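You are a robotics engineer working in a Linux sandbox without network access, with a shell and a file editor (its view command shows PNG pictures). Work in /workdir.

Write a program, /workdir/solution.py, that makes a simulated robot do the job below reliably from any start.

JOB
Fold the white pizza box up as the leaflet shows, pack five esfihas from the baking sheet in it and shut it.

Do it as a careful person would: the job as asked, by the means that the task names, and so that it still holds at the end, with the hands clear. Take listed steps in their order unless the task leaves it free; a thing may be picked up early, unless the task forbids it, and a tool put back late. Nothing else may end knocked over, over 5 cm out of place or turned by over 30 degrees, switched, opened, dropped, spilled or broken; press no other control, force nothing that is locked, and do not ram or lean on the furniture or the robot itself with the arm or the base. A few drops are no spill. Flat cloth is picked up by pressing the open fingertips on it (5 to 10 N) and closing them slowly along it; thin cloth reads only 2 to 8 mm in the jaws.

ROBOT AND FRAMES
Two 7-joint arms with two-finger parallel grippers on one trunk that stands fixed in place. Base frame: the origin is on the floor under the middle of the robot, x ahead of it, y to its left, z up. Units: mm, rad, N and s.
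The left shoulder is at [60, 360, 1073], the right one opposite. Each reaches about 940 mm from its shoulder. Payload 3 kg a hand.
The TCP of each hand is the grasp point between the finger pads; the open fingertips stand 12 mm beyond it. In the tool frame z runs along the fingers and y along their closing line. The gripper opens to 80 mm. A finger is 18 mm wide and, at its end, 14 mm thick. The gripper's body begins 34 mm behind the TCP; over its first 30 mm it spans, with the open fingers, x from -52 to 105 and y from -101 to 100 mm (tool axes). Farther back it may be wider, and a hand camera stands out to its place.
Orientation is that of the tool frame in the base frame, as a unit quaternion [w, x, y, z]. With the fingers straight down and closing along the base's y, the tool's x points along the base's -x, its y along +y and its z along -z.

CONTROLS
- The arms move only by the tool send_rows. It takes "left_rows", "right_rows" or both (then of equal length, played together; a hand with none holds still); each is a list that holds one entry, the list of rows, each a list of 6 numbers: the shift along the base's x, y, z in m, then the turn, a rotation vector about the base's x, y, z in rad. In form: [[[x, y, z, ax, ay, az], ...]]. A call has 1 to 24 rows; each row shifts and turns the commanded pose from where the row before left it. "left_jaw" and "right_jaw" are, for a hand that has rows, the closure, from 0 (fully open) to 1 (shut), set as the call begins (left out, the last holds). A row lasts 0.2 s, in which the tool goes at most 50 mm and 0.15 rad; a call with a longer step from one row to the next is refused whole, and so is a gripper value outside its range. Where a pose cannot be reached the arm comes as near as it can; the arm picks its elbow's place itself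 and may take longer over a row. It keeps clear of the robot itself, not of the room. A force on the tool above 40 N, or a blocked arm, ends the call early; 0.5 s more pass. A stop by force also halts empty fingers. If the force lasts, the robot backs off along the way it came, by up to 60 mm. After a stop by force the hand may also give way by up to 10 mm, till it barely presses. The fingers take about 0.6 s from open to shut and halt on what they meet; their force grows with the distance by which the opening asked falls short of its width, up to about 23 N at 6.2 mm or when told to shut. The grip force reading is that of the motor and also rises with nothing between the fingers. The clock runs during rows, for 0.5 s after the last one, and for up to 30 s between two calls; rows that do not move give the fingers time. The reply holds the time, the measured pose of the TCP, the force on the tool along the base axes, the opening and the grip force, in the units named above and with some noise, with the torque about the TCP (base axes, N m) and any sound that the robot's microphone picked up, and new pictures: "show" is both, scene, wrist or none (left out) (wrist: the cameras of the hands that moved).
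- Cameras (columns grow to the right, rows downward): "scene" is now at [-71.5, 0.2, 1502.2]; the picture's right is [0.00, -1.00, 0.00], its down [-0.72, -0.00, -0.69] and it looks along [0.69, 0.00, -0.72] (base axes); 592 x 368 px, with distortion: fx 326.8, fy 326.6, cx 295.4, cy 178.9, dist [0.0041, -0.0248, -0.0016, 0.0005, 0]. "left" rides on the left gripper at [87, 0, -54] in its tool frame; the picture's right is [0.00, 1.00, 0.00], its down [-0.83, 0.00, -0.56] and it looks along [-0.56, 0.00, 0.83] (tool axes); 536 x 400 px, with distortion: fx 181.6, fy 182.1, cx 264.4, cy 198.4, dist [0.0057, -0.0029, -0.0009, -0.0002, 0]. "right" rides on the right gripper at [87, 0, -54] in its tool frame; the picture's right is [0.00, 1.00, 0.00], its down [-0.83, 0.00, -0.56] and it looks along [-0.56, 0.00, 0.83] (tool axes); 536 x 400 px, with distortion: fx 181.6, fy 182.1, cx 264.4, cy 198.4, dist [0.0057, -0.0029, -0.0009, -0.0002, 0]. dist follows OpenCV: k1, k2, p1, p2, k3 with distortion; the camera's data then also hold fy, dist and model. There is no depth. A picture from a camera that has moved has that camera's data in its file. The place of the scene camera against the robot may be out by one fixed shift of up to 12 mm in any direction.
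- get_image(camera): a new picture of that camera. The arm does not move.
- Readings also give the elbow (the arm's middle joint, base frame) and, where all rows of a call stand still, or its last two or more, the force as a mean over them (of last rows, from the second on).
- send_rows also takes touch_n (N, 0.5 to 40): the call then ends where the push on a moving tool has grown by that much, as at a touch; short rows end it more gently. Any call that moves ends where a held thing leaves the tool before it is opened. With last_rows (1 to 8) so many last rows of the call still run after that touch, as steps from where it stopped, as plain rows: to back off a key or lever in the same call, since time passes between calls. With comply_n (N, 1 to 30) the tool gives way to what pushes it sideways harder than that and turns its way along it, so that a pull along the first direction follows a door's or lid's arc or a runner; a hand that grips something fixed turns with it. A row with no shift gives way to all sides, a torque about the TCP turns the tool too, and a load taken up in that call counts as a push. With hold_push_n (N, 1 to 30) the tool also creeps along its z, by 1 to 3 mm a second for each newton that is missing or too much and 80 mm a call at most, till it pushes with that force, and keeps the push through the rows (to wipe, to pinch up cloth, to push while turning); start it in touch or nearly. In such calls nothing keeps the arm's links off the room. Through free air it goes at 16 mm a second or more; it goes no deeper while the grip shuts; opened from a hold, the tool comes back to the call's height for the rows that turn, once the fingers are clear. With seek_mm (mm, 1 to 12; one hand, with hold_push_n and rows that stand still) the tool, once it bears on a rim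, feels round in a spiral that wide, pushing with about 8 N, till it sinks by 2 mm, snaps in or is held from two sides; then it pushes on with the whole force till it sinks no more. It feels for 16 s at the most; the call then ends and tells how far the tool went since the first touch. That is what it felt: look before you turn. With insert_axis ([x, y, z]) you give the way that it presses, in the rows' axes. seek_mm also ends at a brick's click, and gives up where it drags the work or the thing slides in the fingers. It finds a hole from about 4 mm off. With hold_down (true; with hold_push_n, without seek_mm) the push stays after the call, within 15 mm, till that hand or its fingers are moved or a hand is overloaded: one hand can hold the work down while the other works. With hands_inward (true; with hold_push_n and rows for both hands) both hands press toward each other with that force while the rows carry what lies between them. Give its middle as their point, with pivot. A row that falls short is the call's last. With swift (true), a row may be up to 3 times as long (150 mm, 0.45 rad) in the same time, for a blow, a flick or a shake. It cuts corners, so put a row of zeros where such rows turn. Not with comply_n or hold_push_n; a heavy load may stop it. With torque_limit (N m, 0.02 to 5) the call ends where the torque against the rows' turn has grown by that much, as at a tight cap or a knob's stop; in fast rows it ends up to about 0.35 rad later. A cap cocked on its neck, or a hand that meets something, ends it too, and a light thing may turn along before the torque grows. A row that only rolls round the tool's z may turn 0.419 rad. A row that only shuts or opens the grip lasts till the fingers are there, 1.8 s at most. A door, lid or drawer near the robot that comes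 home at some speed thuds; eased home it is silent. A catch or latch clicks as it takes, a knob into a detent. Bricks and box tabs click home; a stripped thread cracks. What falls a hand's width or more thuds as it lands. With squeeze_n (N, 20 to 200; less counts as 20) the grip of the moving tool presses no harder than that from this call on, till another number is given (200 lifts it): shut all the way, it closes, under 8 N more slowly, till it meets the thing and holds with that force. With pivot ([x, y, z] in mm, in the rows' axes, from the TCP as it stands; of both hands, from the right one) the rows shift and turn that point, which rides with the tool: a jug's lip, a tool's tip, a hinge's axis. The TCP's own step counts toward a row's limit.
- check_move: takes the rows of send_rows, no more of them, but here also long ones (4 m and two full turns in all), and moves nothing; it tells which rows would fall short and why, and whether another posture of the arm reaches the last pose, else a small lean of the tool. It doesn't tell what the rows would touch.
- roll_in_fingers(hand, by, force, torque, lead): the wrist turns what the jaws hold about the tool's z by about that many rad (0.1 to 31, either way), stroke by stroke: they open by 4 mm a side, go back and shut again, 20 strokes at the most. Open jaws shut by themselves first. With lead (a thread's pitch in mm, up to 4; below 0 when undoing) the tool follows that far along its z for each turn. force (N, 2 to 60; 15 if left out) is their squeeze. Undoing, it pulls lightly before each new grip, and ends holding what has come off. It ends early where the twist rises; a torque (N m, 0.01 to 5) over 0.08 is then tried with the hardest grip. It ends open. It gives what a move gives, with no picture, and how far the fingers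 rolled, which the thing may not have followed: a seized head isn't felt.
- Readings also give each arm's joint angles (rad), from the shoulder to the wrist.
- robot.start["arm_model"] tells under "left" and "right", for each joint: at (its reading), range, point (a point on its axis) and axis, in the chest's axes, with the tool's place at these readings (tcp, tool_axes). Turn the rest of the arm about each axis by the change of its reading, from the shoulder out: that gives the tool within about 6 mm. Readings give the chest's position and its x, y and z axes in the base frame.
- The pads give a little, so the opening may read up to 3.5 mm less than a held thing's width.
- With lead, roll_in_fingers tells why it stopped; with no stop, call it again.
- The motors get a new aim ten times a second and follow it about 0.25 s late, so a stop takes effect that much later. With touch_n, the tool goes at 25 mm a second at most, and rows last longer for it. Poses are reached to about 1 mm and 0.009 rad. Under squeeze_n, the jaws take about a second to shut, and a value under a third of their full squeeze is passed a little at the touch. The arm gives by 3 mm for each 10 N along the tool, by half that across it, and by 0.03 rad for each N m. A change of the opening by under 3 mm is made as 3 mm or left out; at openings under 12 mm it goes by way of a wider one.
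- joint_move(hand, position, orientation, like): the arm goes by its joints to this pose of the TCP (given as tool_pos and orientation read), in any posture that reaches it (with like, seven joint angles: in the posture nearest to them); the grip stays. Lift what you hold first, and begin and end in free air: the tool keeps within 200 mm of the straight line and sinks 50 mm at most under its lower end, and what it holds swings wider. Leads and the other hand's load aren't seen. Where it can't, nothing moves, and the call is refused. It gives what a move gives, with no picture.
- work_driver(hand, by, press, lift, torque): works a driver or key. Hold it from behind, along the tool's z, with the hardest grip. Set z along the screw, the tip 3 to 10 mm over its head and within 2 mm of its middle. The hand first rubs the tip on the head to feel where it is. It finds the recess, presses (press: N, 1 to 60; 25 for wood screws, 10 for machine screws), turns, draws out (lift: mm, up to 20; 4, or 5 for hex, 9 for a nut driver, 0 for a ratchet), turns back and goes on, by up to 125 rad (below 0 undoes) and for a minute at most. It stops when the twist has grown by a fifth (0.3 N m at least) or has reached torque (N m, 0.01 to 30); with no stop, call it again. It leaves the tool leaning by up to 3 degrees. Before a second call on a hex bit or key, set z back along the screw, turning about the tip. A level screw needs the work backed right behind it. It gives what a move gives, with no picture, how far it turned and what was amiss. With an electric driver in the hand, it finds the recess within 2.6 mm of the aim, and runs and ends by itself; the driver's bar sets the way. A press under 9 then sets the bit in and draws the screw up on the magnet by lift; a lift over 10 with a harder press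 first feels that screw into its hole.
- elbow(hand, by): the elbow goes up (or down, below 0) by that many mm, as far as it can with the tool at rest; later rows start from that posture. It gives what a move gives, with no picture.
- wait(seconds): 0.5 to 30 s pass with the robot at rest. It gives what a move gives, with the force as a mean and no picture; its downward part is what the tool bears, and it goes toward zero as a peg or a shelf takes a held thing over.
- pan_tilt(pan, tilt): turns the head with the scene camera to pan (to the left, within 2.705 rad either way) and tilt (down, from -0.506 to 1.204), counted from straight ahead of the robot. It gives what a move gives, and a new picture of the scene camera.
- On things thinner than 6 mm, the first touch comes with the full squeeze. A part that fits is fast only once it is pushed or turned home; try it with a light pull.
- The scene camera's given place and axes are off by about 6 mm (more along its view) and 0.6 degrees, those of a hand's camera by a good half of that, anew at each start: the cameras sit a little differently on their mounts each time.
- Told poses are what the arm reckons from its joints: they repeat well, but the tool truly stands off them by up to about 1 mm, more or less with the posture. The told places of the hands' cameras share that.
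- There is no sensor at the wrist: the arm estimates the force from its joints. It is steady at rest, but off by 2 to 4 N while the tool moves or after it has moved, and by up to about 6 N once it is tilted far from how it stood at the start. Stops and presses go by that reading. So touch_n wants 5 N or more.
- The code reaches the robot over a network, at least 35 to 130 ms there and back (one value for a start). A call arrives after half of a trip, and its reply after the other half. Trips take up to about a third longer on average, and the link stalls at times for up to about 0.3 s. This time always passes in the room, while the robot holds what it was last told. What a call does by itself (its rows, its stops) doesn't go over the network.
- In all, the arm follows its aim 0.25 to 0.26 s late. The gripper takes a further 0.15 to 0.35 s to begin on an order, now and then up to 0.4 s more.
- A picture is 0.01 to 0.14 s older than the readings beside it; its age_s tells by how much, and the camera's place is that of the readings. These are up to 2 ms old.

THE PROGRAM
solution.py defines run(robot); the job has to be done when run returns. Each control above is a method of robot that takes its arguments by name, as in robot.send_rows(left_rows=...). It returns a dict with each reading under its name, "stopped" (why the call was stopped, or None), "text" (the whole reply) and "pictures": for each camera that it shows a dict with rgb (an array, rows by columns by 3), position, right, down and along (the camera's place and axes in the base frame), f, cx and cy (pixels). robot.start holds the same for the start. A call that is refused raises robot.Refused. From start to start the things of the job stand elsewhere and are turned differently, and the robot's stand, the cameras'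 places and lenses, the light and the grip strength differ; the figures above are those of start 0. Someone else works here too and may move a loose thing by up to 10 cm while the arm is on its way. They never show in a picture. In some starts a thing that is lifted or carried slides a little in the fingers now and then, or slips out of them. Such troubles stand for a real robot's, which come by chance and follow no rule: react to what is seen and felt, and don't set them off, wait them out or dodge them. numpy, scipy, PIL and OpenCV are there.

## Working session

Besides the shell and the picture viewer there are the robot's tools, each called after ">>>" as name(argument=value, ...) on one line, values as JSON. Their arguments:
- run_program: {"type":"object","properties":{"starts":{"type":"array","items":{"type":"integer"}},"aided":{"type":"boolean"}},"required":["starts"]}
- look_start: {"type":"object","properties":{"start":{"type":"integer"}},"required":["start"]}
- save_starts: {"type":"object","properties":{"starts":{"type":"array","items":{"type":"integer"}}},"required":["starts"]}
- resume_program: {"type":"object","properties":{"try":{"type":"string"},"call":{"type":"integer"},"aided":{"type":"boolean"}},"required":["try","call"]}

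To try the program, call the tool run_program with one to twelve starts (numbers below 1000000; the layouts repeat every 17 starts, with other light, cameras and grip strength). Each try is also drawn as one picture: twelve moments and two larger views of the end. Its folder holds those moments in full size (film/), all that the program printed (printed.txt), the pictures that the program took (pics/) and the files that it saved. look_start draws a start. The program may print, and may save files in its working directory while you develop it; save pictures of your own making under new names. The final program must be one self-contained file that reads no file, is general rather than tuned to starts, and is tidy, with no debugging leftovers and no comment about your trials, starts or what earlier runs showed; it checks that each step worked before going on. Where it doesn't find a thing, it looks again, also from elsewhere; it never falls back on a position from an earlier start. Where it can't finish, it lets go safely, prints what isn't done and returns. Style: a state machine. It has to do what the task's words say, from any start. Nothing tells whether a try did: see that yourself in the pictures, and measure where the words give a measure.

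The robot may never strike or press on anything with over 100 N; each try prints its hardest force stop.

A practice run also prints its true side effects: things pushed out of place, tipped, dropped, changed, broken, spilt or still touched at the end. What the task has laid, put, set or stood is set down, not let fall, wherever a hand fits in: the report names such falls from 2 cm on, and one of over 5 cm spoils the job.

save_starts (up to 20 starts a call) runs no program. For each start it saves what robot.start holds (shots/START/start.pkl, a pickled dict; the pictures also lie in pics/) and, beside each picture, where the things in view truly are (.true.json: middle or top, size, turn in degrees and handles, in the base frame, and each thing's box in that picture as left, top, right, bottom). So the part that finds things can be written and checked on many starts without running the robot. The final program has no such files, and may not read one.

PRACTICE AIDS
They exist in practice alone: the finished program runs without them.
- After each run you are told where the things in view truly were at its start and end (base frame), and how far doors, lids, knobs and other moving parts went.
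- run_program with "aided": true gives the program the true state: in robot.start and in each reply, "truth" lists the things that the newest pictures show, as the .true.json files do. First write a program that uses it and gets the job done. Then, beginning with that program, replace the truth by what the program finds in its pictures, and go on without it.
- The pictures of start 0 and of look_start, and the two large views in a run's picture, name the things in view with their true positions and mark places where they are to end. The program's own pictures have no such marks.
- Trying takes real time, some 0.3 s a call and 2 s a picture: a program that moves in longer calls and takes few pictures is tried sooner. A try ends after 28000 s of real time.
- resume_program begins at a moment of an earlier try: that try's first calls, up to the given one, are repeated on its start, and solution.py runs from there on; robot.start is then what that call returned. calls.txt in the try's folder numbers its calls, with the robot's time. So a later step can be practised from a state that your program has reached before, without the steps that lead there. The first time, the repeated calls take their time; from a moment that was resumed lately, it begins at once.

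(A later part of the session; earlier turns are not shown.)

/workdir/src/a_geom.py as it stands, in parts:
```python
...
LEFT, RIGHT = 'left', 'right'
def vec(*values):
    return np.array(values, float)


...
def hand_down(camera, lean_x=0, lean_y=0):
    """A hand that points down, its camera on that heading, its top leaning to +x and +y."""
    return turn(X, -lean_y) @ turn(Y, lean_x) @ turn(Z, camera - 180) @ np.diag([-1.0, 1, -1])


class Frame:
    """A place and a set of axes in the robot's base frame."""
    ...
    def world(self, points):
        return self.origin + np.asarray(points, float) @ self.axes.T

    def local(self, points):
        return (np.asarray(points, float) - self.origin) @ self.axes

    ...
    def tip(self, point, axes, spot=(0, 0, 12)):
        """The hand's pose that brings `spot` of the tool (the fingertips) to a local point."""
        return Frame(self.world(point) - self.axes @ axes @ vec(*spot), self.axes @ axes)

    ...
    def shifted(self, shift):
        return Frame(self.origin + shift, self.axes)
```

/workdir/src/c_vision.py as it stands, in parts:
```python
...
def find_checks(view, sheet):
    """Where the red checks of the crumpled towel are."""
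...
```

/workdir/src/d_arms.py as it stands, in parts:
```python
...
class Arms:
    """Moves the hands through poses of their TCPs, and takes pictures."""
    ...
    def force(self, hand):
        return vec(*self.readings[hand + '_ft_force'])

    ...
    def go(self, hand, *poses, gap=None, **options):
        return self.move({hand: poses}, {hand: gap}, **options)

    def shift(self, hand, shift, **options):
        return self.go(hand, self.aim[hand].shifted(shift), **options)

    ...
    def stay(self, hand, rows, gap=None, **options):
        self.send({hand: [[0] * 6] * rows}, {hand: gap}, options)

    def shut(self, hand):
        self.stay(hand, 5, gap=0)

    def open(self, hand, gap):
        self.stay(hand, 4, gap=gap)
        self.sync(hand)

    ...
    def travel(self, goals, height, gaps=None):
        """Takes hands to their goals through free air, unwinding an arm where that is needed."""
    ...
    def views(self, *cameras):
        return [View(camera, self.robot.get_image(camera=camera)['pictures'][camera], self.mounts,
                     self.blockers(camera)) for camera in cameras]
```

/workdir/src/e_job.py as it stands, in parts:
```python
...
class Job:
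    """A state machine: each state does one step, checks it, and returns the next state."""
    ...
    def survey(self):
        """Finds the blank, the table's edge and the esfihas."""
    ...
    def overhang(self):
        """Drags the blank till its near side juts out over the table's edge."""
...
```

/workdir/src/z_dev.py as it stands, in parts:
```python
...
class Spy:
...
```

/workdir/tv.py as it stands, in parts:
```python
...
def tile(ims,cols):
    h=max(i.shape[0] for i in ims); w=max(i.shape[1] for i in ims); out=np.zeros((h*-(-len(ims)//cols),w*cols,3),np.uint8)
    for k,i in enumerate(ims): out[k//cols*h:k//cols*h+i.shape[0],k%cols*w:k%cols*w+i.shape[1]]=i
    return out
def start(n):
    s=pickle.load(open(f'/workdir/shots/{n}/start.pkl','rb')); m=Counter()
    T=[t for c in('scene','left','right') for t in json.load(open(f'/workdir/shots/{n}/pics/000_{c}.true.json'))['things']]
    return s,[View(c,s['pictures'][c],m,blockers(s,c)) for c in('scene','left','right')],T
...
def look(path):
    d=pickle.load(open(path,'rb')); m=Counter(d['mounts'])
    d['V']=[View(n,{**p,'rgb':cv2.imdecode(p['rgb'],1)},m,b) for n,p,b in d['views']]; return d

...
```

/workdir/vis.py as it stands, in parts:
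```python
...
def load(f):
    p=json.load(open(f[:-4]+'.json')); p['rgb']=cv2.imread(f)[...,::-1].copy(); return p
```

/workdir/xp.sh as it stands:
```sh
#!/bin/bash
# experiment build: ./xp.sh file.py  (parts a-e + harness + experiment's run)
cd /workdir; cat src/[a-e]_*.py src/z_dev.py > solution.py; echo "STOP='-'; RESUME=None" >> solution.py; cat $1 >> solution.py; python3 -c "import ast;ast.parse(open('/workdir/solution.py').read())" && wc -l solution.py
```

>>> run_program(starts=[103,109,115,104], aided=true)

```text
start 103: the program ran to its end; ended at 186 s after 68 calls; force stops 0; side effects: esfiha box left side is still touched; picture: runs/076_start103/film.png
truly, at the start (base frame, mm): white pizza box middle [642.0, 258.0, 745.0], turned -32.0 degrees; esfiha middle [672.0, -180.0, 753.0], turned 145.0 degrees; white pizza box inside top [643.0, 259.0, 747.0], turned -32.0 degrees; esfiha middle [556.0, -63.0, 753.0], turned -135.0 degrees; esfiha middle [614.0, -122.0, 753.0], turned 5.0 degrees; esfiha middle [524.0, -150.0, 753.0], turned -65.0 degrees; esfiha middle [584.0, -211.0, 753.0], turned 75.0 degrees; baking sheet middle [584.0, -151.0, 745.0], turned -135.0 degrees; white pizza box front wall middle [578.0, 153.0, 745.0], turned to -0.0 degrees (shut 90.0, open 0.0); white pizza box wall top middle [566.0, 133.0, 745.0], turned to -0.0 degrees (shut 90.0, open 0.0); white pizza box inner wall middle [553.0, 113.0, 745.0], turned to -0.0 degrees (shut 90.0, open 0.0); white pizza box left front ear middle [478.0, 213.0, 742.0], turned to 0.2 degrees (shut 90.0, open 0.0); white pizza box left side middle [543.0, 319.0, 742.0], turned to 0.1 degrees (shut 90.0, open 0.0); white pizza box right front ear middle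 [677.0, 91.0, 748.0], turned to -0.0 degrees (shut 90.0, open 0.0); white pizza box right side middle [742.0, 196.0, 748.0], turned to -0.0 degrees (shut 90.0, open 0.0); white pizza box back wall middle [706.0, 362.0, 745.0], turned to 0.0 degrees (shut 90.0, open 0.0)
truly, at the end (base frame, mm): white pizza box middle [522.0, 194.0, 751.0], turned -16.0 degrees; white pizza box inside top [522.0, 195.0, 753.0], turned -16.0 degrees; esfiha middle [515.0, -101.0, 753.0], turned -121.0 degrees; esfiha middle [584.0, -143.0, 753.0], turned 19.0 degrees; esfiha middle [505.0, -192.0, 753.0], turned -51.0 degrees; white pizza box left side middle [418.0, 226.0, 767.0], turned to 53.8 degrees (shut 90.0, open 0.0); checked towel middle [843.0, 277.0, 752.0], its own corners [[655.0, 297.0, 741.0], [843.0, 424.0, 743.0], [988.0, 330.0, 742.0], [881.0, 150.0, 759.0]], 41% lying open; white pizza box left back ear middle [453.0, 342.0, 756.0], turned to 1.3 degrees (shut 90.0, open 0.0); white pizza box front wall middle [487.0, 77.0, 763.0], turned to 0.6 degrees (shut 90.0, open 0.0); white pizza box back wall middle [556.0, 310.0, 742.0], turned to 5.2 degrees (shut 90.0, open 0.0); white pizza box right back ear middle [668.0, 277.0, 743.0], turned to 2.9 degrees (shut 90.0, open 0.0); white pizza box right side middle [634.0, 160.0, 753.0], turned to 1.1 degrees (shut 90.0, open 0.0); white pizza box right lid wing middle [694.0, 395.0, 743.0], turned to -1.5 degrees (shut 90.0, open 0.0); white pizza box left lid wing middle [487.0, 456.0, 742.0], turned to 1.0 degrees (shut 90.0, open 0.0); white pizza box lid middle [589.0, 423.0, 742.0], turned to -0.0 degrees (shut 90.0, open 0.0); leaflet middle [913.0, -71.0, 873.0], turned -90.0 degrees
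truly, parts that move: white pizza box front wall turns from 90 (shut) to 0 (open) degrees: -0 at the start, -0 to 1.9 on the way, 0.6 at the end; white pizza box wall top turns from 90 (shut) to 0 (open) degrees: -0 at the start, -0 to 0.8 on the way, 0.6 at the end; white pizza box inner wall turns from 90 (shut) to 0 (open) degrees: -0 at the start, -0 to 0.6 on the way, 0.6 at the end; white pizza box left front ear turns from 90 (shut) to 0 (open) degrees: 0.2 at the start, 0.2 to 1.4 on the way, 0.7 at the end; white pizza box left side turns from 90 (shut) to 0 (open) degrees: 0.1 at the start, 0.1 to 105.5 on the way, 53.8 at the end; white pizza box right front ear turns from 90 (shut) to 0 (open) degrees: -0 at the start, -0 to 0.9 on the way, 0.9 at the end; white pizza box right side turns from 90 (shut) to 0 (open) degrees: -0 at the start, -0 to 1.4 on the way, 1.1 at the end; white pizza box back wall turns from 90 (shut) to 0 (open) degrees: 0 at the start, -2.5 to 5.5 on the way, 5.2 at the end

start 109: the program ran to its end; ended at 258 s after 192 calls; force stops 0; side effects: none; picture: runs/076_start109/film.png
truly, at the start (base frame, mm): white pizza box middle [628.0, 279.0, 741.0], turned 29.0 degrees; esfiha middle [751.0, -60.0, 753.0], turned -156.0 degrees; white pizza box inside top [627.0, 280.0, 743.0], turned 29.0 degrees; esfiha middle [742.0, -145.0, 753.0], turned 64.0 degrees; esfiha middle [663.0, -93.0, 753.0], turned 134.0 degrees; esfiha middle [654.0, -175.0, 753.0], turned -6.0 degrees; esfiha middle [672.0, -12.0, 753.0], turned -86.0 degrees; baking sheet middle [705.0, -98.0, 745.0], turned -6.0 degrees; white pizza box left side middle [525.0, 223.0, 741.0], turned to 0.0 degrees (shut 90.0, open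 0.0); white pizza box front wall middle [686.0, 172.0, 741.0], turned to -0.0 degrees (shut 90.0, open 0.0); white pizza box wall top middle [698.0, 151.0, 741.0], turned to 0.0 degrees (shut 90.0, open 0.0); white pizza box left front ear middle [585.0, 114.0, 741.0], turned to 0.0 degrees (shut 90.0, open 0.0); white pizza box back wall middle [569.0, 386.0, 741.0], turned to -0.0 degrees (shut 90.0, open 0.0); white pizza box right side middle [730.0, 335.0, 741.0], turned to 0.0 degrees (shut 90.0, open 0.0); white pizza box inner wall middle [709.0, 130.0, 741.0], turned to 0.0 degrees (shut 90.0, open 0.0); white pizza box left back ear middle [467.0, 329.0, 741.0], turned to 0.0 degrees (shut 90.0, open 0.0)
truly, at the end (base frame, mm): white pizza box middle [628.0, 279.0, 741.0], turned 29.0 degrees; esfiha middle [751.0, -60.0, 753.0], turned -156.0 degrees; white pizza box inside top [627.0, 280.0, 743.0], turned 29.0 degrees; esfiha middle [742.0, -145.0, 753.0], turned 61.0 degrees; esfiha middle [663.0, -93.0, 753.0], turned 133.0 degrees; esfiha middle [653.0, -176.0, 753.0], turned -8.0 degrees; esfiha middle [672.0, -12.0, 753.0], turned -86.0 degrees; baking sheet middle [705.0, -98.0, 745.0], turned -6.0 degrees; white pizza box left front ear middle [585.0, 114.0, 741.0], turned to 0.0 degrees (shut 90.0, open 0.0); white pizza box inner wall middle [709.0, 130.0, 741.0], turned to 0.0 degrees (shut 90.0, open 0.0); white pizza box wall top middle [698.0, 151.0, 741.0], turned to 0.0 degrees (shut 90.0, open 0.0); white pizza box left side middle [525.0, 223.0, 741.0], turned to 0.0 degrees (shut 90.0, open 0.0); white pizza box front wall middle [686.0, 172.0, 741.0], turned to -0.0 degrees (shut 90.0, open 0.0); white pizza box back wall middle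 [569.0, 386.0, 741.0], turned to -0.0 degrees (shut 90.0, open 0.0); white pizza box right side middle [730.0, 335.0, 741.0], turned to 0.0 degrees (shut 90.0, open 0.0); leaflet middle [988.0, 6.0, 873.0], turned -88.0 degrees
truly, parts that move: white pizza box left side turns from 90 (shut) to 0 (open) degrees: 0 at the start, 0 to 0 on the way, 0 at the end; white pizza box front wall turns from 90 (shut) to 0 (open) degrees: -0 at the start, -0 to -0 on the way, -0 at the end; white pizza box wall top turns from 90 (shut) to 0 (open) degrees: 0 at the start, 0 to 0 on the way, 0 at the end; white pizza box left front ear turns from 90 (shut) to 0 (open) degrees: 0 at the start, 0 to 0 on the way, 0 at the end; white pizza box back wall turns from 90 (shut) to 0 (open) degrees: -0 at the start, -0 to -0 on the way, -0 at the end; white pizza box right side turns from 90 (shut) to 0 (open) degrees: 0 at the start, 0 to 0 on the way, 0 at the end; white pizza box inner wall turns from 90 (shut) to 0 (open) degrees: 0 at the start, 0 to 0 on the way, 0 at the end; white pizza box left back ear turns from 90 (shut) to 0 (open) degrees: 0 at the start, 0 to 0 on the way, 0 at the end
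direct 7 8 9 29! 4 4 4 4 4 5 8 8
via54 7 8 8 4 28! 4 29! 4 28! 8 8 5
via52.5 8 8 8 4! 4 29! 4 29! 4 7 8 7
sq 7 8 10 4 29! 4 28! 4 28! 7 5 5

start 115: the program crashed; ended at 0 s after 0 calls; force stops 0; side effects: none; picture: runs/076_start115/film.png
truly, at the start (base frame, mm): white pizza box middle [590.0, 247.0, 741.0], turned -6.0 degrees; esfiha middle [684.0, -195.0, 753.0], turned 75.0 degrees; white pizza box inside top [590.0, 249.0, 743.0], turned -6.0 degrees; esfiha middle [604.0, -242.0, 753.0], turned 5.0 degrees; esfiha middle [589.0, -78.0, 753.0], turned -75.0 degrees; esfiha middle [596.0, -160.0, 753.0], turned 145.0 degrees; esfiha middle [676.0, -110.0, 753.0], turned -145.0 degrees; white pizza box right side middle [706.0, 234.0, 741.0], turned to 0.0 degrees (shut 90.0, open 0.0); white pizza box front wall middle [576.0, 126.0, 741.0], turned to -0.0 degrees (shut 90.0, open 0.0); white pizza box back wall middle [603.0, 369.0, 741.0], turned to -0.0 degrees (shut 90.0, open 0.0); white pizza box wall top middle [573.0, 102.0, 741.0], turned to 0.0 degrees (shut 90.0, open 0.0); white pizza box right front ear middle [692.0, 111.0, 741.0], turned to 0.0 degrees (shut 90.0, open 0.0); white pizza box left side middle [473.0, 260.0, 741.0], turned to 0.0 degrees (shut 90.0, open 0.0); white pizza box right back ear middle [719.0, 355.0, 741.0], turned to 0.0 degrees (shut 90.0, open 0.0); white pizza box inner wall middle [571.0, 79.0, 741.0], turned to 0.0 degrees (shut 90.0, open 0.0); white pizza box left front ear middle [460.0, 137.0, 741.0], turned to 0.0 degrees (shut 90.0, open 0.0)
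truly, at the end (base frame, mm): white pizza box middle [590.0, 247.0, 741.0], turned -6.0 degrees; esfiha middle [684.0, -195.0, 753.0], turned 75.0 degrees; white pizza box inside top [590.0, 249.0, 743.0], turned -6.0 degrees; esfiha middle [604.0, -242.0, 753.0], turned 5.0 degrees; esfiha middle [589.0, -78.0, 753.0], turned -75.0 degrees; esfiha middle [596.0, -160.0, 753.0], turned 145.0 degrees; esfiha middle [676.0, -110.0, 753.0], turned -145.0 degrees; white pizza box right side middle [706.0, 234.0, 741.0], turned to 0.0 degrees (shut 90.0, open 0.0); white pizza box front wall middle [576.0, 126.0, 741.0], turned to -0.0 degrees (shut 90.0, open 0.0); white pizza box back wall middle [603.0, 369.0, 741.0], turned to -0.0 degrees (shut 90.0, open 0.0); white pizza box wall top middle [573.0, 102.0, 741.0], turned to 0.0 degrees (shut 90.0, open 0.0); white pizza box right front ear middle [692.0, 111.0, 741.0], turned to 0.0 degrees (shut 90.0, open 0.0); white pizza box left side middle [473.0, 260.0, 741.0], turned to 0.0 degrees (shut 90.0, open 0.0); white pizza box right back ear middle [719.0, 355.0, 741.0], turned to 0.0 degrees (shut 90.0, open 0.0); white pizza box inner wall middle [571.0, 79.0, 741.0], turned to 0.0 degrees (shut 90.0, open 0.0); white pizza box left front ear middle [460.0, 137.0, 741.0], turned to 0.0 degrees (shut 90.0, open 0.0)
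truly, parts that move: white pizza box right side turns from 90 (shut) to 0 (open) degrees: 0 at the start, 0 to 0 on the way, 0 at the end; white pizza box front wall turns from 90 (shut) to 0 (open) degrees: -0 at the start, -0 to -0 on the way, -0 at the end; white pizza box back wall turns from 90 (shut) to 0 (open) degrees: -0 at the start, -0 to -0 on the way, -0 at the end; white pizza box wall top turns from 90 (shut) to 0 (open) degrees: 0 at the start, 0 to 0 on the way, 0 at the end; white pizza box right front ear turns from 90 (shut) to 0 (open) degrees: 0 at the start, 0 to 0 on the way, 0 at the end; white pizza box left side turns from 90 (shut) to 0 (open) degrees: 0 at the start, 0 to 0 on the way, 0 at the end; white pizza box right back ear turns from 90 (shut) to 0 (open) degrees: 0 at the start, 0 to 0 on the way, 0 at the end; white pizza box inner wall turns from 90 (shut) to 0 (open) degrees: 0 at the start, 0 to 0 on the way, 0 at the end
Traceback (most recent call last):
  File "solution.py", line 1941, in run
    job.sheet=Frame.level(*[t for t in robot.start['truth'] if t['name']=='baking sheet'][0]['centre'][:2],740,[t for t in robot.start['truth'] if t['name']=='baking sheet'][0]['yaw']); job.box.update(x=600,y=500)
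                           ~~~~~~~~~~~~~~~~~~~~~~~~~~~~~~~~~~~~~~~~~~~~~~~~~~~~~~~~~~~~~~^^^
IndexError: list index out of range

start 104: the program ran to its end; ended at 262 s after 192 calls; force stops 0; side effects: none; picture: runs/076_start104/film.png
truly, at the start (base frame, mm): white pizza box middle [666.0, 277.0, 741.0], turned -21.0 degrees; esfiha middle [669.0, -135.0, 753.0], turned -162.0 degrees; white pizza box inside top [666.0, 278.0, 743.0], turned -21.0 degrees; esfiha middle [601.0, -187.0, 753.0], turned -22.0 degrees; esfiha middle [751.0, -178.0, 753.0], turned 128.0 degrees; esfiha middle [621.0, -278.0, 753.0], turned 48.0 degrees; esfiha middle [686.0, -228.0, 753.0], turned -92.0 degrees; white pizza box front wall middle [623.0, 162.0, 741.0], turned to -0.0 degrees (shut 90.0, open 0.0); white pizza box left side middle [556.0, 318.0, 741.0], turned to 0.0 degrees (shut 90.0, open 0.0); white pizza box wall top middle [614.0, 140.0, 741.0], turned to 0.0 degrees (shut 90.0, open 0.0); white pizza box right side middle [776.0, 235.0, 741.0], turned to 0.0 degrees (shut 90.0, open 0.0); baking sheet middle [661.0, -194.0, 745.0], turned 128.0 degrees; white pizza box inner wall middle [606.0, 118.0, 741.0], turned to 0.0 degrees (shut 90.0, open 0.0); white pizza box left front ear middle [513.0, 202.0, 741.0], turned to 0.0 degrees (shut 90.0, open 0.0); white pizza box back wall middle [709.0, 391.0, 741.0], turned to 0.0 degrees (shut 90.0, open 0.0); white pizza box right front ear middle [732.0, 120.0, 741.0], turned to 0.0 degrees (shut 90.0, open 0.0)
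truly, at the end (base frame, mm): white pizza box middle [666.0, 277.0, 741.0], turned -21.0 degrees; esfiha middle [669.0, -134.0, 753.0], turned -163.0 degrees; white pizza box inside top [666.0, 278.0, 743.0], turned -21.0 degrees; esfiha middle [601.0, -186.0, 753.0], turned -20.0 degrees; esfiha middle [751.0, -179.0, 753.0], turned 126.0 degrees; esfiha middle [622.0, -278.0, 753.0], turned 49.0 degrees; esfiha middle [686.0, -228.0, 753.0], turned -92.0 degrees; baking sheet middle [661.0, -194.0, 745.0], turned 128.0 degrees; white pizza box front wall middle [623.0, 162.0, 741.0], turned to -0.0 degrees (shut 90.0, open 0.0); white pizza box left side middle [556.0, 318.0, 741.0], turned to 0.0 degrees (shut 90.0, open 0.0); white pizza box wall top middle [614.0, 140.0, 741.0], turned to 0.0 degrees (shut 90.0, open 0.0); white pizza box right side middle [776.0, 235.0, 741.0], turned to 0.0 degrees (shut 90.0, open 0.0); white pizza box inner wall middle [606.0, 118.0, 741.0], turned to 0.0 degrees (shut 90.0, open 0.0); white pizza box left front ear middle [513.0, 202.0, 741.0], turned to 0.0 degrees (shut 90.0, open 0.0); white pizza box back wall middle [709.0, 391.0, 741.0], turned to 0.0 degrees (shut 90.0, open 0.0); white pizza box right front ear middle [732.0, 120.0, 741.0], turned to 0.0 degrees (shut 90.0, open 0.0)
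truly, parts that move: white pizza box front wall turns from 90 (shut) to 0 (open) degrees: -0 at the start, -0 to -0 on the way, -0 at the end; white pizza box left side turns from 90 (shut) to 0 (open) degrees: 0 at the start, 0 to 0 on the way, 0 at the end; white pizza box wall top turns from 90 (shut) to 0 (open) degrees: 0 at the start, 0 to 0 on the way, 0 at the end; white pizza box right side turns from 90 (shut) to 0 (open) degrees: 0 at the start, 0 to 0 on the way, 0 at the end; white pizza box inner wall turns from 90 (shut) to 0 (open) degrees: 0 at the start, 0 to 0 on the way, 0 at the end; white pizza box left front ear turns from 90 (shut) to 0 (open) degrees: 0 at the start, 0 to 0 on the way, 0 at the end; white pizza box back wall turns from 90 (shut) to 0 (open) degrees: 0 at the start, 0 to 0 on the way, 0 at the end; white pizza box right front ear turns from 90 (shut) to 0 (open) degrees: 0 at the start, 0 to 0 on the way, 0 at the end
direct 6 6 7 3 4 4 6 6 5 6 6 7
via54 7 7 6 4 3! 4 7 5 5 5 6 6
via52.5 6 7 5 5 4 4 6 6 5 6 6 6
sq 6 7 8 4 4 4 7 5 5 6 6 6
```

```bash
cd /workdir; cut -c1-190 runs/076_start103/log.txt | grep -v -E "^  [0-9] " | tail -62; python3 - <<'P'
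from tv import *
fs=sorted(glob.glob('/workdir/runs/076_start103/pics/*left.png'))[-4:]; print(fs)
cv2.imwrite('tmp/m.png',tile([cv2.imread(f) for f in fs],4))
P
```

```text
STATE survey at call 0 t=0 table 740.0 edge None sheet None clock 49:41
STATE overhang at call 4 t=2 table 740.0 edge [403.2   0.1] sheet [ 574.2 -145.5   45. ] clock 50:07
LOOK 7 err [-1.6  3.2 -3.7  0.4] agr 0.50 n2 3s 
  10 overhang:1251 L[-44 198  23] F[-1 -4  8] g0.0/20 R[-49 -22  24] F[1 2 4] g0.0/23 | LID=-2 FL=2  
  11 overhang:1251 L[-44 198  23] F[-1 -4  7] g0.0/20 R[-50 -22  24] F[2 3 5] g0.0/23 |   
  12 overhang:1251 L[-44 198  23] F[-1 -3  9] g0.0/20 R[-50 -22  23] F[2 3 7] g0.0/23 |   
  13 overhang:1260 L[-170  105   22] F[1 4 7] g0.0/20 R[-102 -106   23] F[2 1 6] g0.0/23 | box 560 235 743 y-14 t1  
  14 overhang:1260 L[-248   32   21] F[4 2 7] g0.0/20 R[-135 -158   23] F[0 2 8] g0.0/23 | LID=-1 box 504 221 742 y-2 t0  
  15 overhang:1261 L[-247   31  117] F[0 0 2] g0.0/20 R[-135 -159  118] F[ 0  0 -1] g0.0/23 |   
STATE calibrate at call 15 t=45 table 740.5 edge [403.2   0.1] sheet [ 574.2 -145.5   45. ] clock 51:47
  16 calibrate:1272 L[ 49 190 209] F[0 0 2] g79.6/0 R[  50 -111  190] F[-1 -1  1] g80.0/0 |   
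LOOK 18 err [-4.5  0.2 -1.2  0.5] agr 0.59 n2 4s 
  19 calibrate:1272 L[-51 189 210] F[1 1 2] g79.6/0 R[ -43 -111  190] F[1 0 0] g80.0/0 J[-0.2  0.7  1.2  2.  -0.7  0.8 -1.7] |   
  20 calibrate:1272 L[-55 189 211] F[2 0 0] g79.6/0 R[ -48 -111  190] F[ 0 -1  0] g80.0/0 J[-0.3  0.7  1.2  2.  -0.7  0.8 -1.8] |   
LOOK 22 err [ 6.6 -1.1 -1.2 -0. ] agr 0.53 n2 4s 
CRUTCH pose
  23 calibrate:1272 L[ -6 190 209] F[0 0 1] g79.6/0 R[   5 -110  190] F[ 0 -3  0] g80.0/0 |   
LOOK 25 err [ 0.5 -4.3 -1.2  0.2] agr 0.50 n2 3s 
MOUNTS [-2.1 -2.1 18.4 -1.1  0.5  0.3] [-2.4 -1.7  2.1 -0.3 -0.1  0.4] [0.  2.4 5.8 0.1 0.2 0.2]
STATE overhang at call 26 t=66 table 740.5 edge [409.8   0. ] sheet [ 580.8 -147.    45. ] clock 52:32
STATE near_side at call 26 t=66 table 740.5 edge [409.8   0. ] sheet [ 580.8 -147.    45. ] clock 52:32
  27 near_side:1290 R[-151    1   40] F[0 1 2] g72.0/0 |   
LOOK 29 err [ 1.2  1.9 -1.2  0.2] agr 0.74 n2 3s 
  30 near_side:1296 R[-107    0    8] F[ 0 -1  1] g72.0/0 |   
  31 close_on:1087 R[-107   -1    9] F[0 0 4] g2.9/29 | NS=33 box 504 222 742 y0 t0  
  32 near_side:1301 R[-84   0  15] F[-1  0  2] g2.7/29 | NS=41 box 526 220 745 y-1 t1  
  33 near_side:1301 R[-66   0  21] F[ 0  0 -2] g2.7/30 | NS=106 box 530 218 746 y-2 t2  
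  34 near_side:1301 R[-82   0  18] F[ 1 -2  1] g2.7/29 | NS=54 box 526 219 745 y-1 t2  
STATE tidy_towel at call 34 t=96 table 740.5 edge [409.8   0. ] sheet [ 580.8 -147.    45. ] clock 53:20
  35 tidy_towel:1314 L[ 66 111 279] F[ 1 -1  0] g79.6/0 |   
  37 tidy_towel:1323 L[164 155 145] F[1 0 2] g69.5/0 |   
  38 tidy_towel:1323 L[168 157  93] F[ 2 -1  3] g69.5/0 |   
  39 tidy_towel:1324 L[169 156  13] F[1 0 0] g69.5/0 |   
  40 tidy_towel:1325 L[168 156  15] F[ 1 -1  3] g3.8/29 |   
  41 tidy_towel:1326 L[262 206  24] F[-25 -16  -1] g3.8/29 | FW=2 NS=51 box 540 210 752 y-7 t4  
  42 tidy_towel:1327 L[340  71  14] F[-32  -4   3] g3.4/29 | NS=45 BW=-2 FWg=-2 FBE=-2 box 535 165 751 y-29 t4  
  43 tidy_towel:1328 L[340  71  14] F[1 1 1] g70.5/0 | NS=54 BW=5 FBE=1 box 521 188 753 y-19 t5  
  44 tidy_towel:1329 L[329  73 117] F[ 2  0 -1] g70.5/0 | NBE=2  
  45 tidy_towel:1314 L[ 87 108 272] F[0 1 2] g80.0/0 | box 521 191 753 y-17 t6  
  46 tidy_towel:1314 L[ 66 110 279] F[ 1 -1  2] g80.0/0 |   
  48 tidy_towel:1323 L[247 109 145] F[ 0 -1  1] g69.9/0 |   
  49 tidy_towel:1323 L[254 108  94] F[1 0 1] g69.9/0 |   
  50 tidy_towel:1324 L[256 109  13] F[ 1 -1  1] g69.9/0 |   
  51 tidy_towel:1325 L[254 108  14] F[ 1 -1  4] g4.4/29 |   
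  52 tidy_towel:1326 L[321 126  22] F[-34 -10   0] g4.4/28 | NS=45 BW=1 box 540 178 757 y-23 t2  
  53 tidy_towel:1327 L[340  71  14] F[-33  -5   1] g4.4/29 | BW=-2 FWg=-5 box 534 163 750 y-31 t3  
  54 tidy_towel:1328 L[339  71  14] F[-1  0  2] g70.1/0 | NS=54 BW=5 FWg=-1 box 520 188 752 y-19 t5  
  55 tidy_towel:1329 L[329  74 118] F[0 0 0] g70.1/0 |   
  56 tidy_towel:1314 L[ 87 108 271] F[1 0 3] g80.0/0 | box 523 196 753 y-15 t5  
  57 tidy_towel:1314 L[ 66 111 279] F[2 0 1] g80.0/0 |   
  59 tidy_towel:1323 L[259  95 145] F[ 1 -1  1] g69.9/0 | box 523 200 753 y-13 t5  
  60 tidy_towel:1323 L[267  93  93] F[ 0 -3  1] g69.9/0 |   
  61 tidy_towel:1324 L[267  93  14] F[ 2 -1  1] g69.9/0 |   
  62 tidy_towel:1325 L[266  93  14] F[ 2 -1  1] g4.0/8 |   
  63 tidy_towel:1326 L[337 111  27] F[-10  -2   0] g4.0/8 | BW=1 FBE=-2 box 525 181 752 y-22 t2  
  64 tidy_towel:1327 L[346  73  17] F[-11   0   1] g4.0/8 | box 522 173 747 y-27 t1  
  65 tidy_towel:1328 L[346  73  17] F[0 0 1] g70.5/0 | BW=5 FBE=3 box 522 193 751 y-17 t5  
  66 tidy_towel:1329 L[329  73 118] F[2 0 0] g70.5/0 |   
LOOK 68 err [ 1.7 -0.2 -9.2 -0.1] agr 0.72 n2 2s 
STATE far_side at call 68 t=186 table 740.5 edge [409.8   0. ] sheet [ 580.8 -147.    45. ] clock 58:20
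END 68 
['/workdir/runs/076_start103/pics/046_left.png', '/workdir/runs/076_start103/pics/061_left.png', '/workdir/runs/076_start103/pics/075_left.png', '/workdir/runs/076_start103/pics/086_left.png']
```

View /workdir/tmp/m.png

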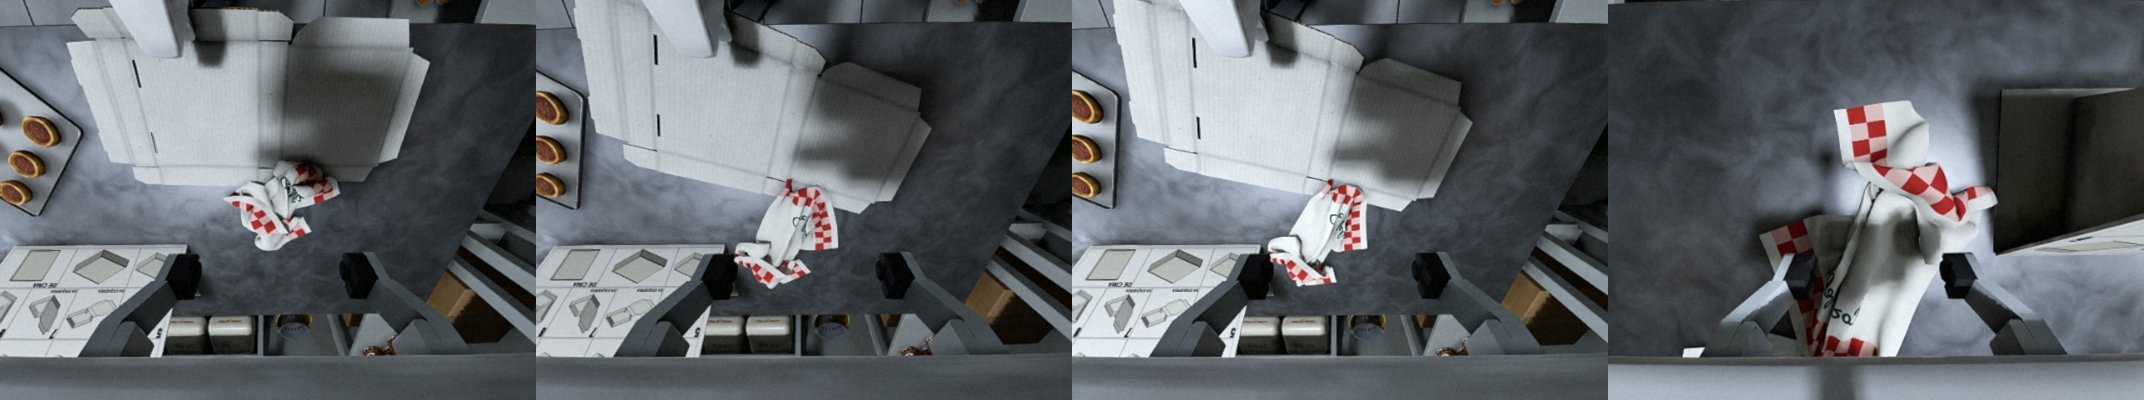

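```bash
cd /workdir; python3 - <<'P'
from tv import *
fs=sorted(glob.glob('/workdir/runs/075_start103/look_*.pkl')); print([f[-7:-4] for f in fs])
ims=[]
for f in fs:
    n=int(f[-7:-4])
    if n<135: continue
    d=look(f); im=d['V'][0].rgb[...,::-1].copy(); cv2.putText(im,str(n),(5,25),0,.8,(0,255,255),2); ims.append(im); t=d['T'].get('checked towel'); print(n,t and t['centre'],end='; ')
cv2.imwrite('tmp/m.png',tile(ims[:12],4))
P
grep STATE runs/075_start103/log.txt | cut -c1-45 | tail -22
```

```text
['007', '041', '044', '058', '062', '065', '066', '098', '101', '112', '115', '125', '128', '136', '147', '157', '164', '171', '177', '188', '205', '217', '239', '251', '264', '270', '284', '298', '311', '321']
136 [672.0, 390.0, 759.0]; 147 [606.0, 432.0, 752.0]; 157 [593.0, 430.0, 753.0]; 164 [593.0, 430.0, 753.0]; 171 [593.0, 430.0, 753.0]; 177 [599.0, 424.0, 753.0]; 188 [594.0, 416.0, 753.0]; 205 [594.0, 416.0, 753.0]; 217 [594.0, 416.0, 753.0]; 239 [596.0, 418.0, 753.0]; 251 [597.0, 420.0, 753.0]; 264 [597.0, 420.0, 753.0]; 270 [597.0, 420.0, 753.0]; 284 [653.0, 363.0, 760.0]; 298 [653.0, 363.0, 760.0]; 311 [653.0, 363.0, 760.0]; 321 [653.0, 363.0, 760.0]; STATE overhang at call 66 t=226 table 740.2 e
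STATE tidy_towel at call 66 t=226 table 740.2
STATE calibrate at call 94 t=304 table 740.2 
STATE overhang at call 98 t=309 table 740.2 e
STATE calibrate at call 109 t=339 table 740.4
STATE overhang at call 112 t=342 table 740.4 
STATE calibrate at call 122 t=363 table 740.4
STATE overhang at call 125 t=367 table 740.4 
STATE near_side at call 125 t=367 table 740.4
STATE far_side at call 133 t=389 table 740.4 
STATE far_ears at call 147 t=419 table 740.4 
STATE regroup at call 161 t=448 table 740.4 e
STATE far_ears at call 164 t=453 table 740.4 
STATE near_ears at call 177 t=496 table 740.4
STATE front_wall at call 205 t=559 table 740.
STATE roll_over at call 217 t=580 table 740.4
STATE lock_tabs at call 226 t=602 table 740.4
STATE back_wall at call 239 t=621 table 740.4
STATE wings at call 264 t=670 table 740.4 edg
STATE flap at call 298 t=750 table 740.4 edge
STATE regroup at call 307 t=771 table 740.4 e
STATE flap at call 311 t=773 table 740.4 edge
```

View /workdir/tmp/m.png

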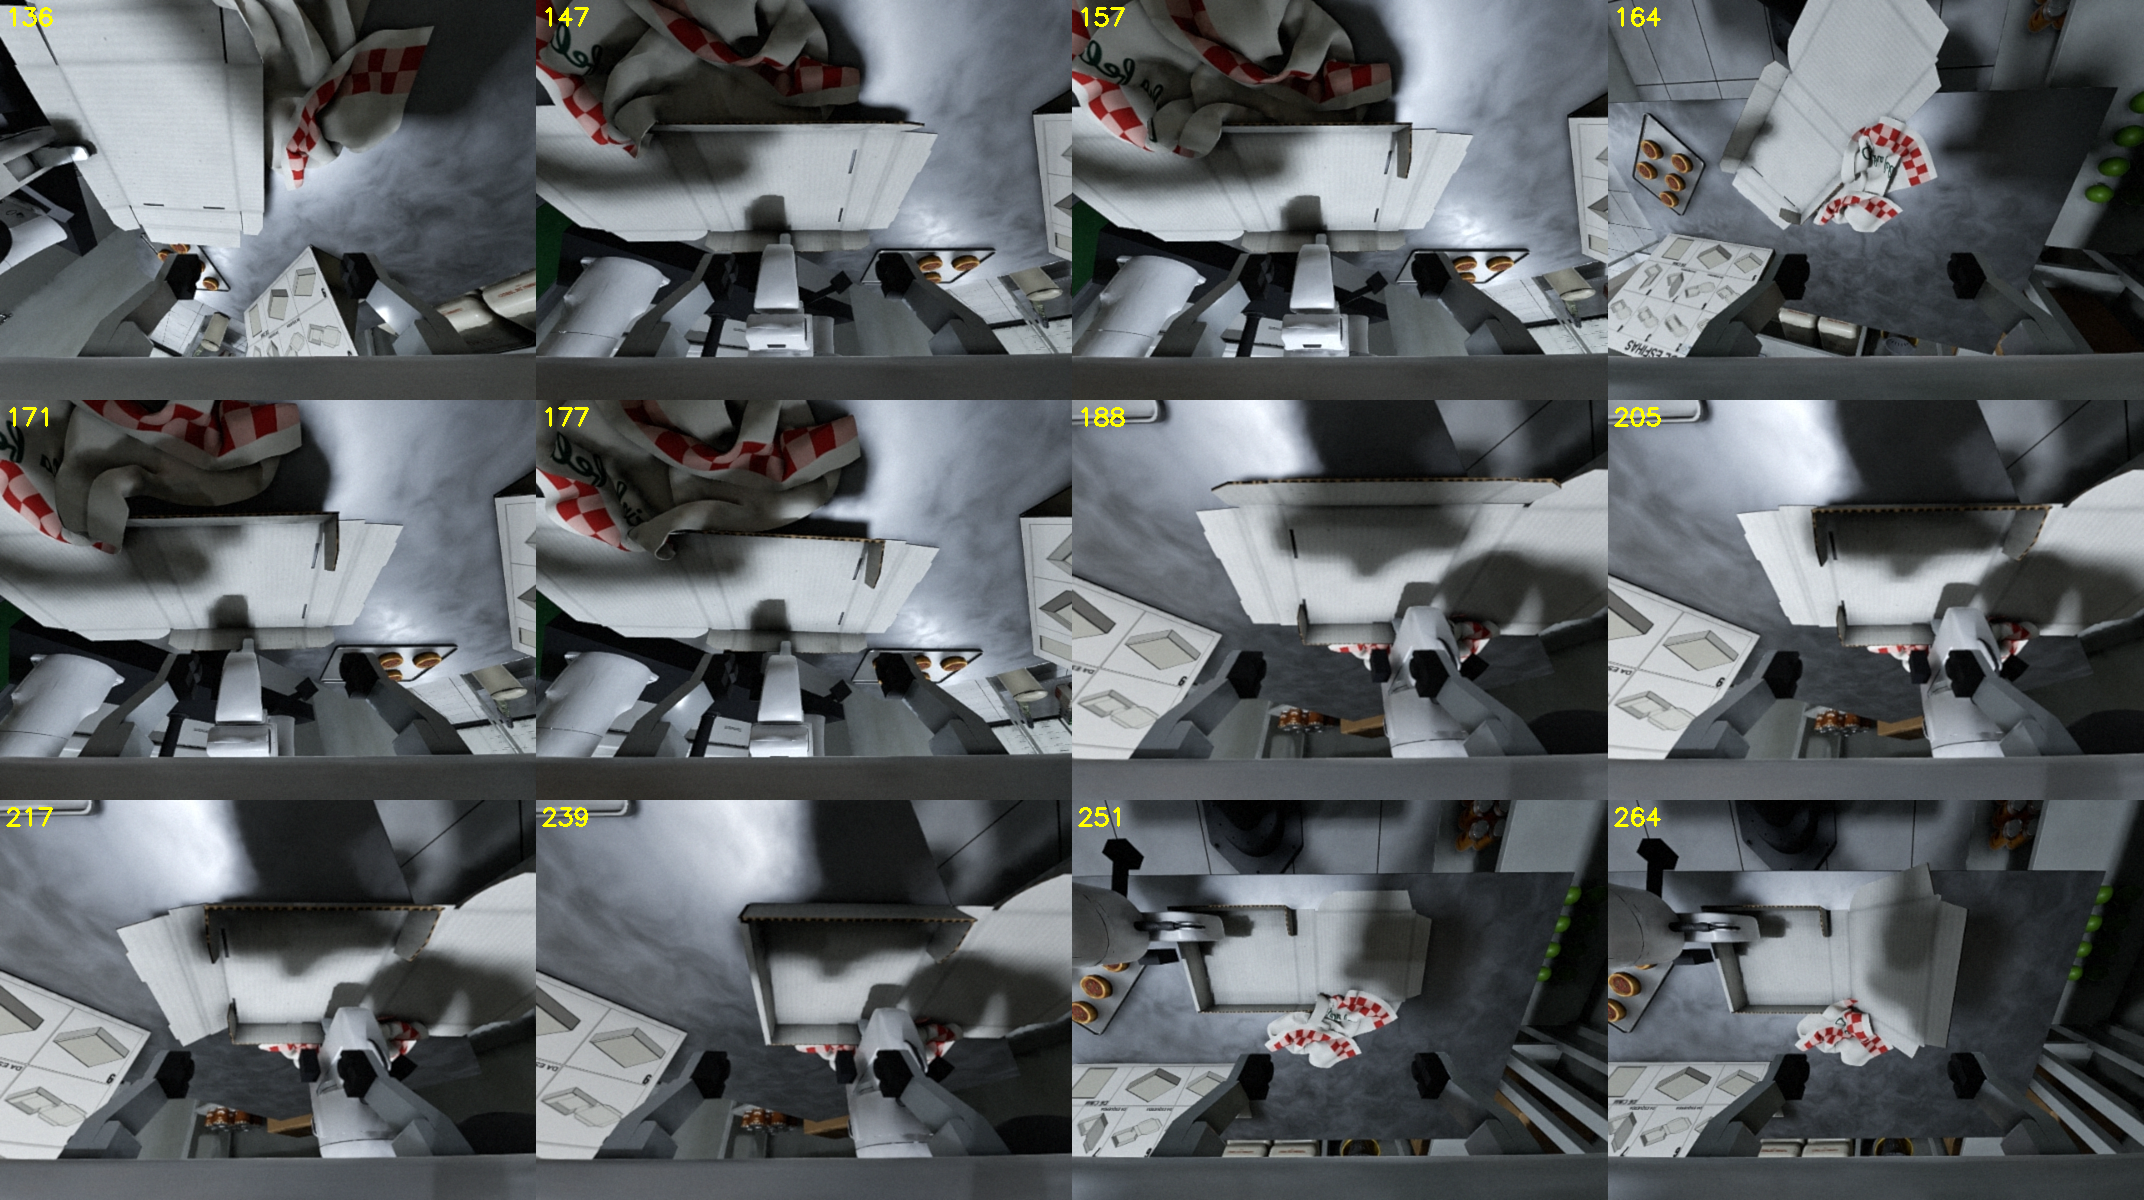

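```bash
cd /workdir
python3 -c "
import json;print(json.load(open('runs/076_start103/pics/000_scene.json')))" | cut -c1-400
cat > tmp/x5.py <<'P'
run0=run
def run(robot):
    b=[t for t in robot.start['truth'] if t['name']=='white pizza box'][0]['centre']
    if np.hypot(b[0]-642,b[1]-258)>8: return run0(robot)
    late=abs(robot.start['pictures']['scene']['f']-F103)<0.06
    mv=Arms.move
    Arms.move=lambda s,w,g=None,step=45,**o:mv(s,w,g,step=7 if step==0.5 else step,**o)
    spy=Spy(robot); job=spy.job=Job(spy); arms=job.arms; job.survey()
    if late: job.overhang()
    def truthbox():
        t=spy.T['box']; job.box.update(x=t['centre'][0],y=t['centre'][1],yaw=t['yaw']); return job.frame
    def closeups(n=3):
        box=truthbox()
        for p,h,lx,ly in (((190,130,75),0,-5,0),((115,215,75),90,0,-5),((50,130,85),180,-5,0))[:n]:
            with suppress(Setback): arms.travel({LEFT:box.tip(p,hand_down(h,lx,ly))},850,{LEFT:80})
            arms.views(LEFT)
    try:
        arms.views('scene'); closeups(); box=truthbox()
        f=lambda z:box.tip((112,-70,z),hand_down(180,0,-15))
        arms.travel({RIGHT:f(50)},850,{RIGHT:0}); arms.go(RIGHT,f(12)); arms.stay(RIGHT,10,hold_push_n=22,hold_down=True)
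        arms.travel({LEFT:Frame((600,400,1020),hand_down(180,8))},940,{LEFT:80}); checks=find_checks(*arms.views(LEFT),job.sheet); c=checks.mean(0); print('late',late,'towel',job.towel,c,box.local(c))
        at=lambda p:Frame(p,hand_down(0,-30)); start=at((c[0],c[1],764))
        arms.travel({LEFT:start.shifted(80*Z)},890,{LEFT:70}); arms.go(LEFT,start,step=15); arms.shut(LEFT); y0=box.local(c)[1]
        for x,y,z in ((box.local(c)[0],y0,55),(150,y0+50,55),(135,y0+100,55),(130,y0+140,55),(130,y0+170,55),(130,y0+200,55),(130,y0+230,55),(130,y0+260,55)):
            arms.go(LEFT,at(box.world((x,y,z))),step=6); arms.views('scene'); F=np.linalg.norm(arms.force(LEFT)); print(int(y),'%.0f'%F,end='; ')
            if F>22: break
        arms.go(LEFT,at(job.towel+10*Z),step=12); print('home F',arms.force(LEFT)); arms.views('scene'); arms.open(LEFT,70); arms.shift(LEFT,vec(-20,0,100),step=25); closeups(1)
        arms.shift(RIGHT,80*Z); arms.travel({LEFT:Frame((600,400,1020),hand_down(180,8))},940,{LEFT:80}); arms.views(LEFT)
    except Setback as e: print(e)
P
python3 -c "
import json;d=json.load(open('runs/076_start103/pics/000_scene.json'));print('F103=%r'%d.get('f',d.get('fx')))" >> tmp/x5.py; tail -1 tmp/x5.py; ./xp.sh tmp/x5.py
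```

```text
{'position': [-73.2, 6.3, 1500.0], 'right': [0.0688, -0.9976, 0.0], 'down': [-0.7383, -0.0509, -0.6726], 'along': [0.671, 0.0462, -0.74], 'f': 313.9, 'cx': 295.4, 'cy': 178.9, 'fy': 313.7, 'dist': [0.0041, -0.0248, -0.0016, 0.0005, 0], 'model': 'radial', 'age_s': 0.114}
F103=313.9
1961 solution.py
```

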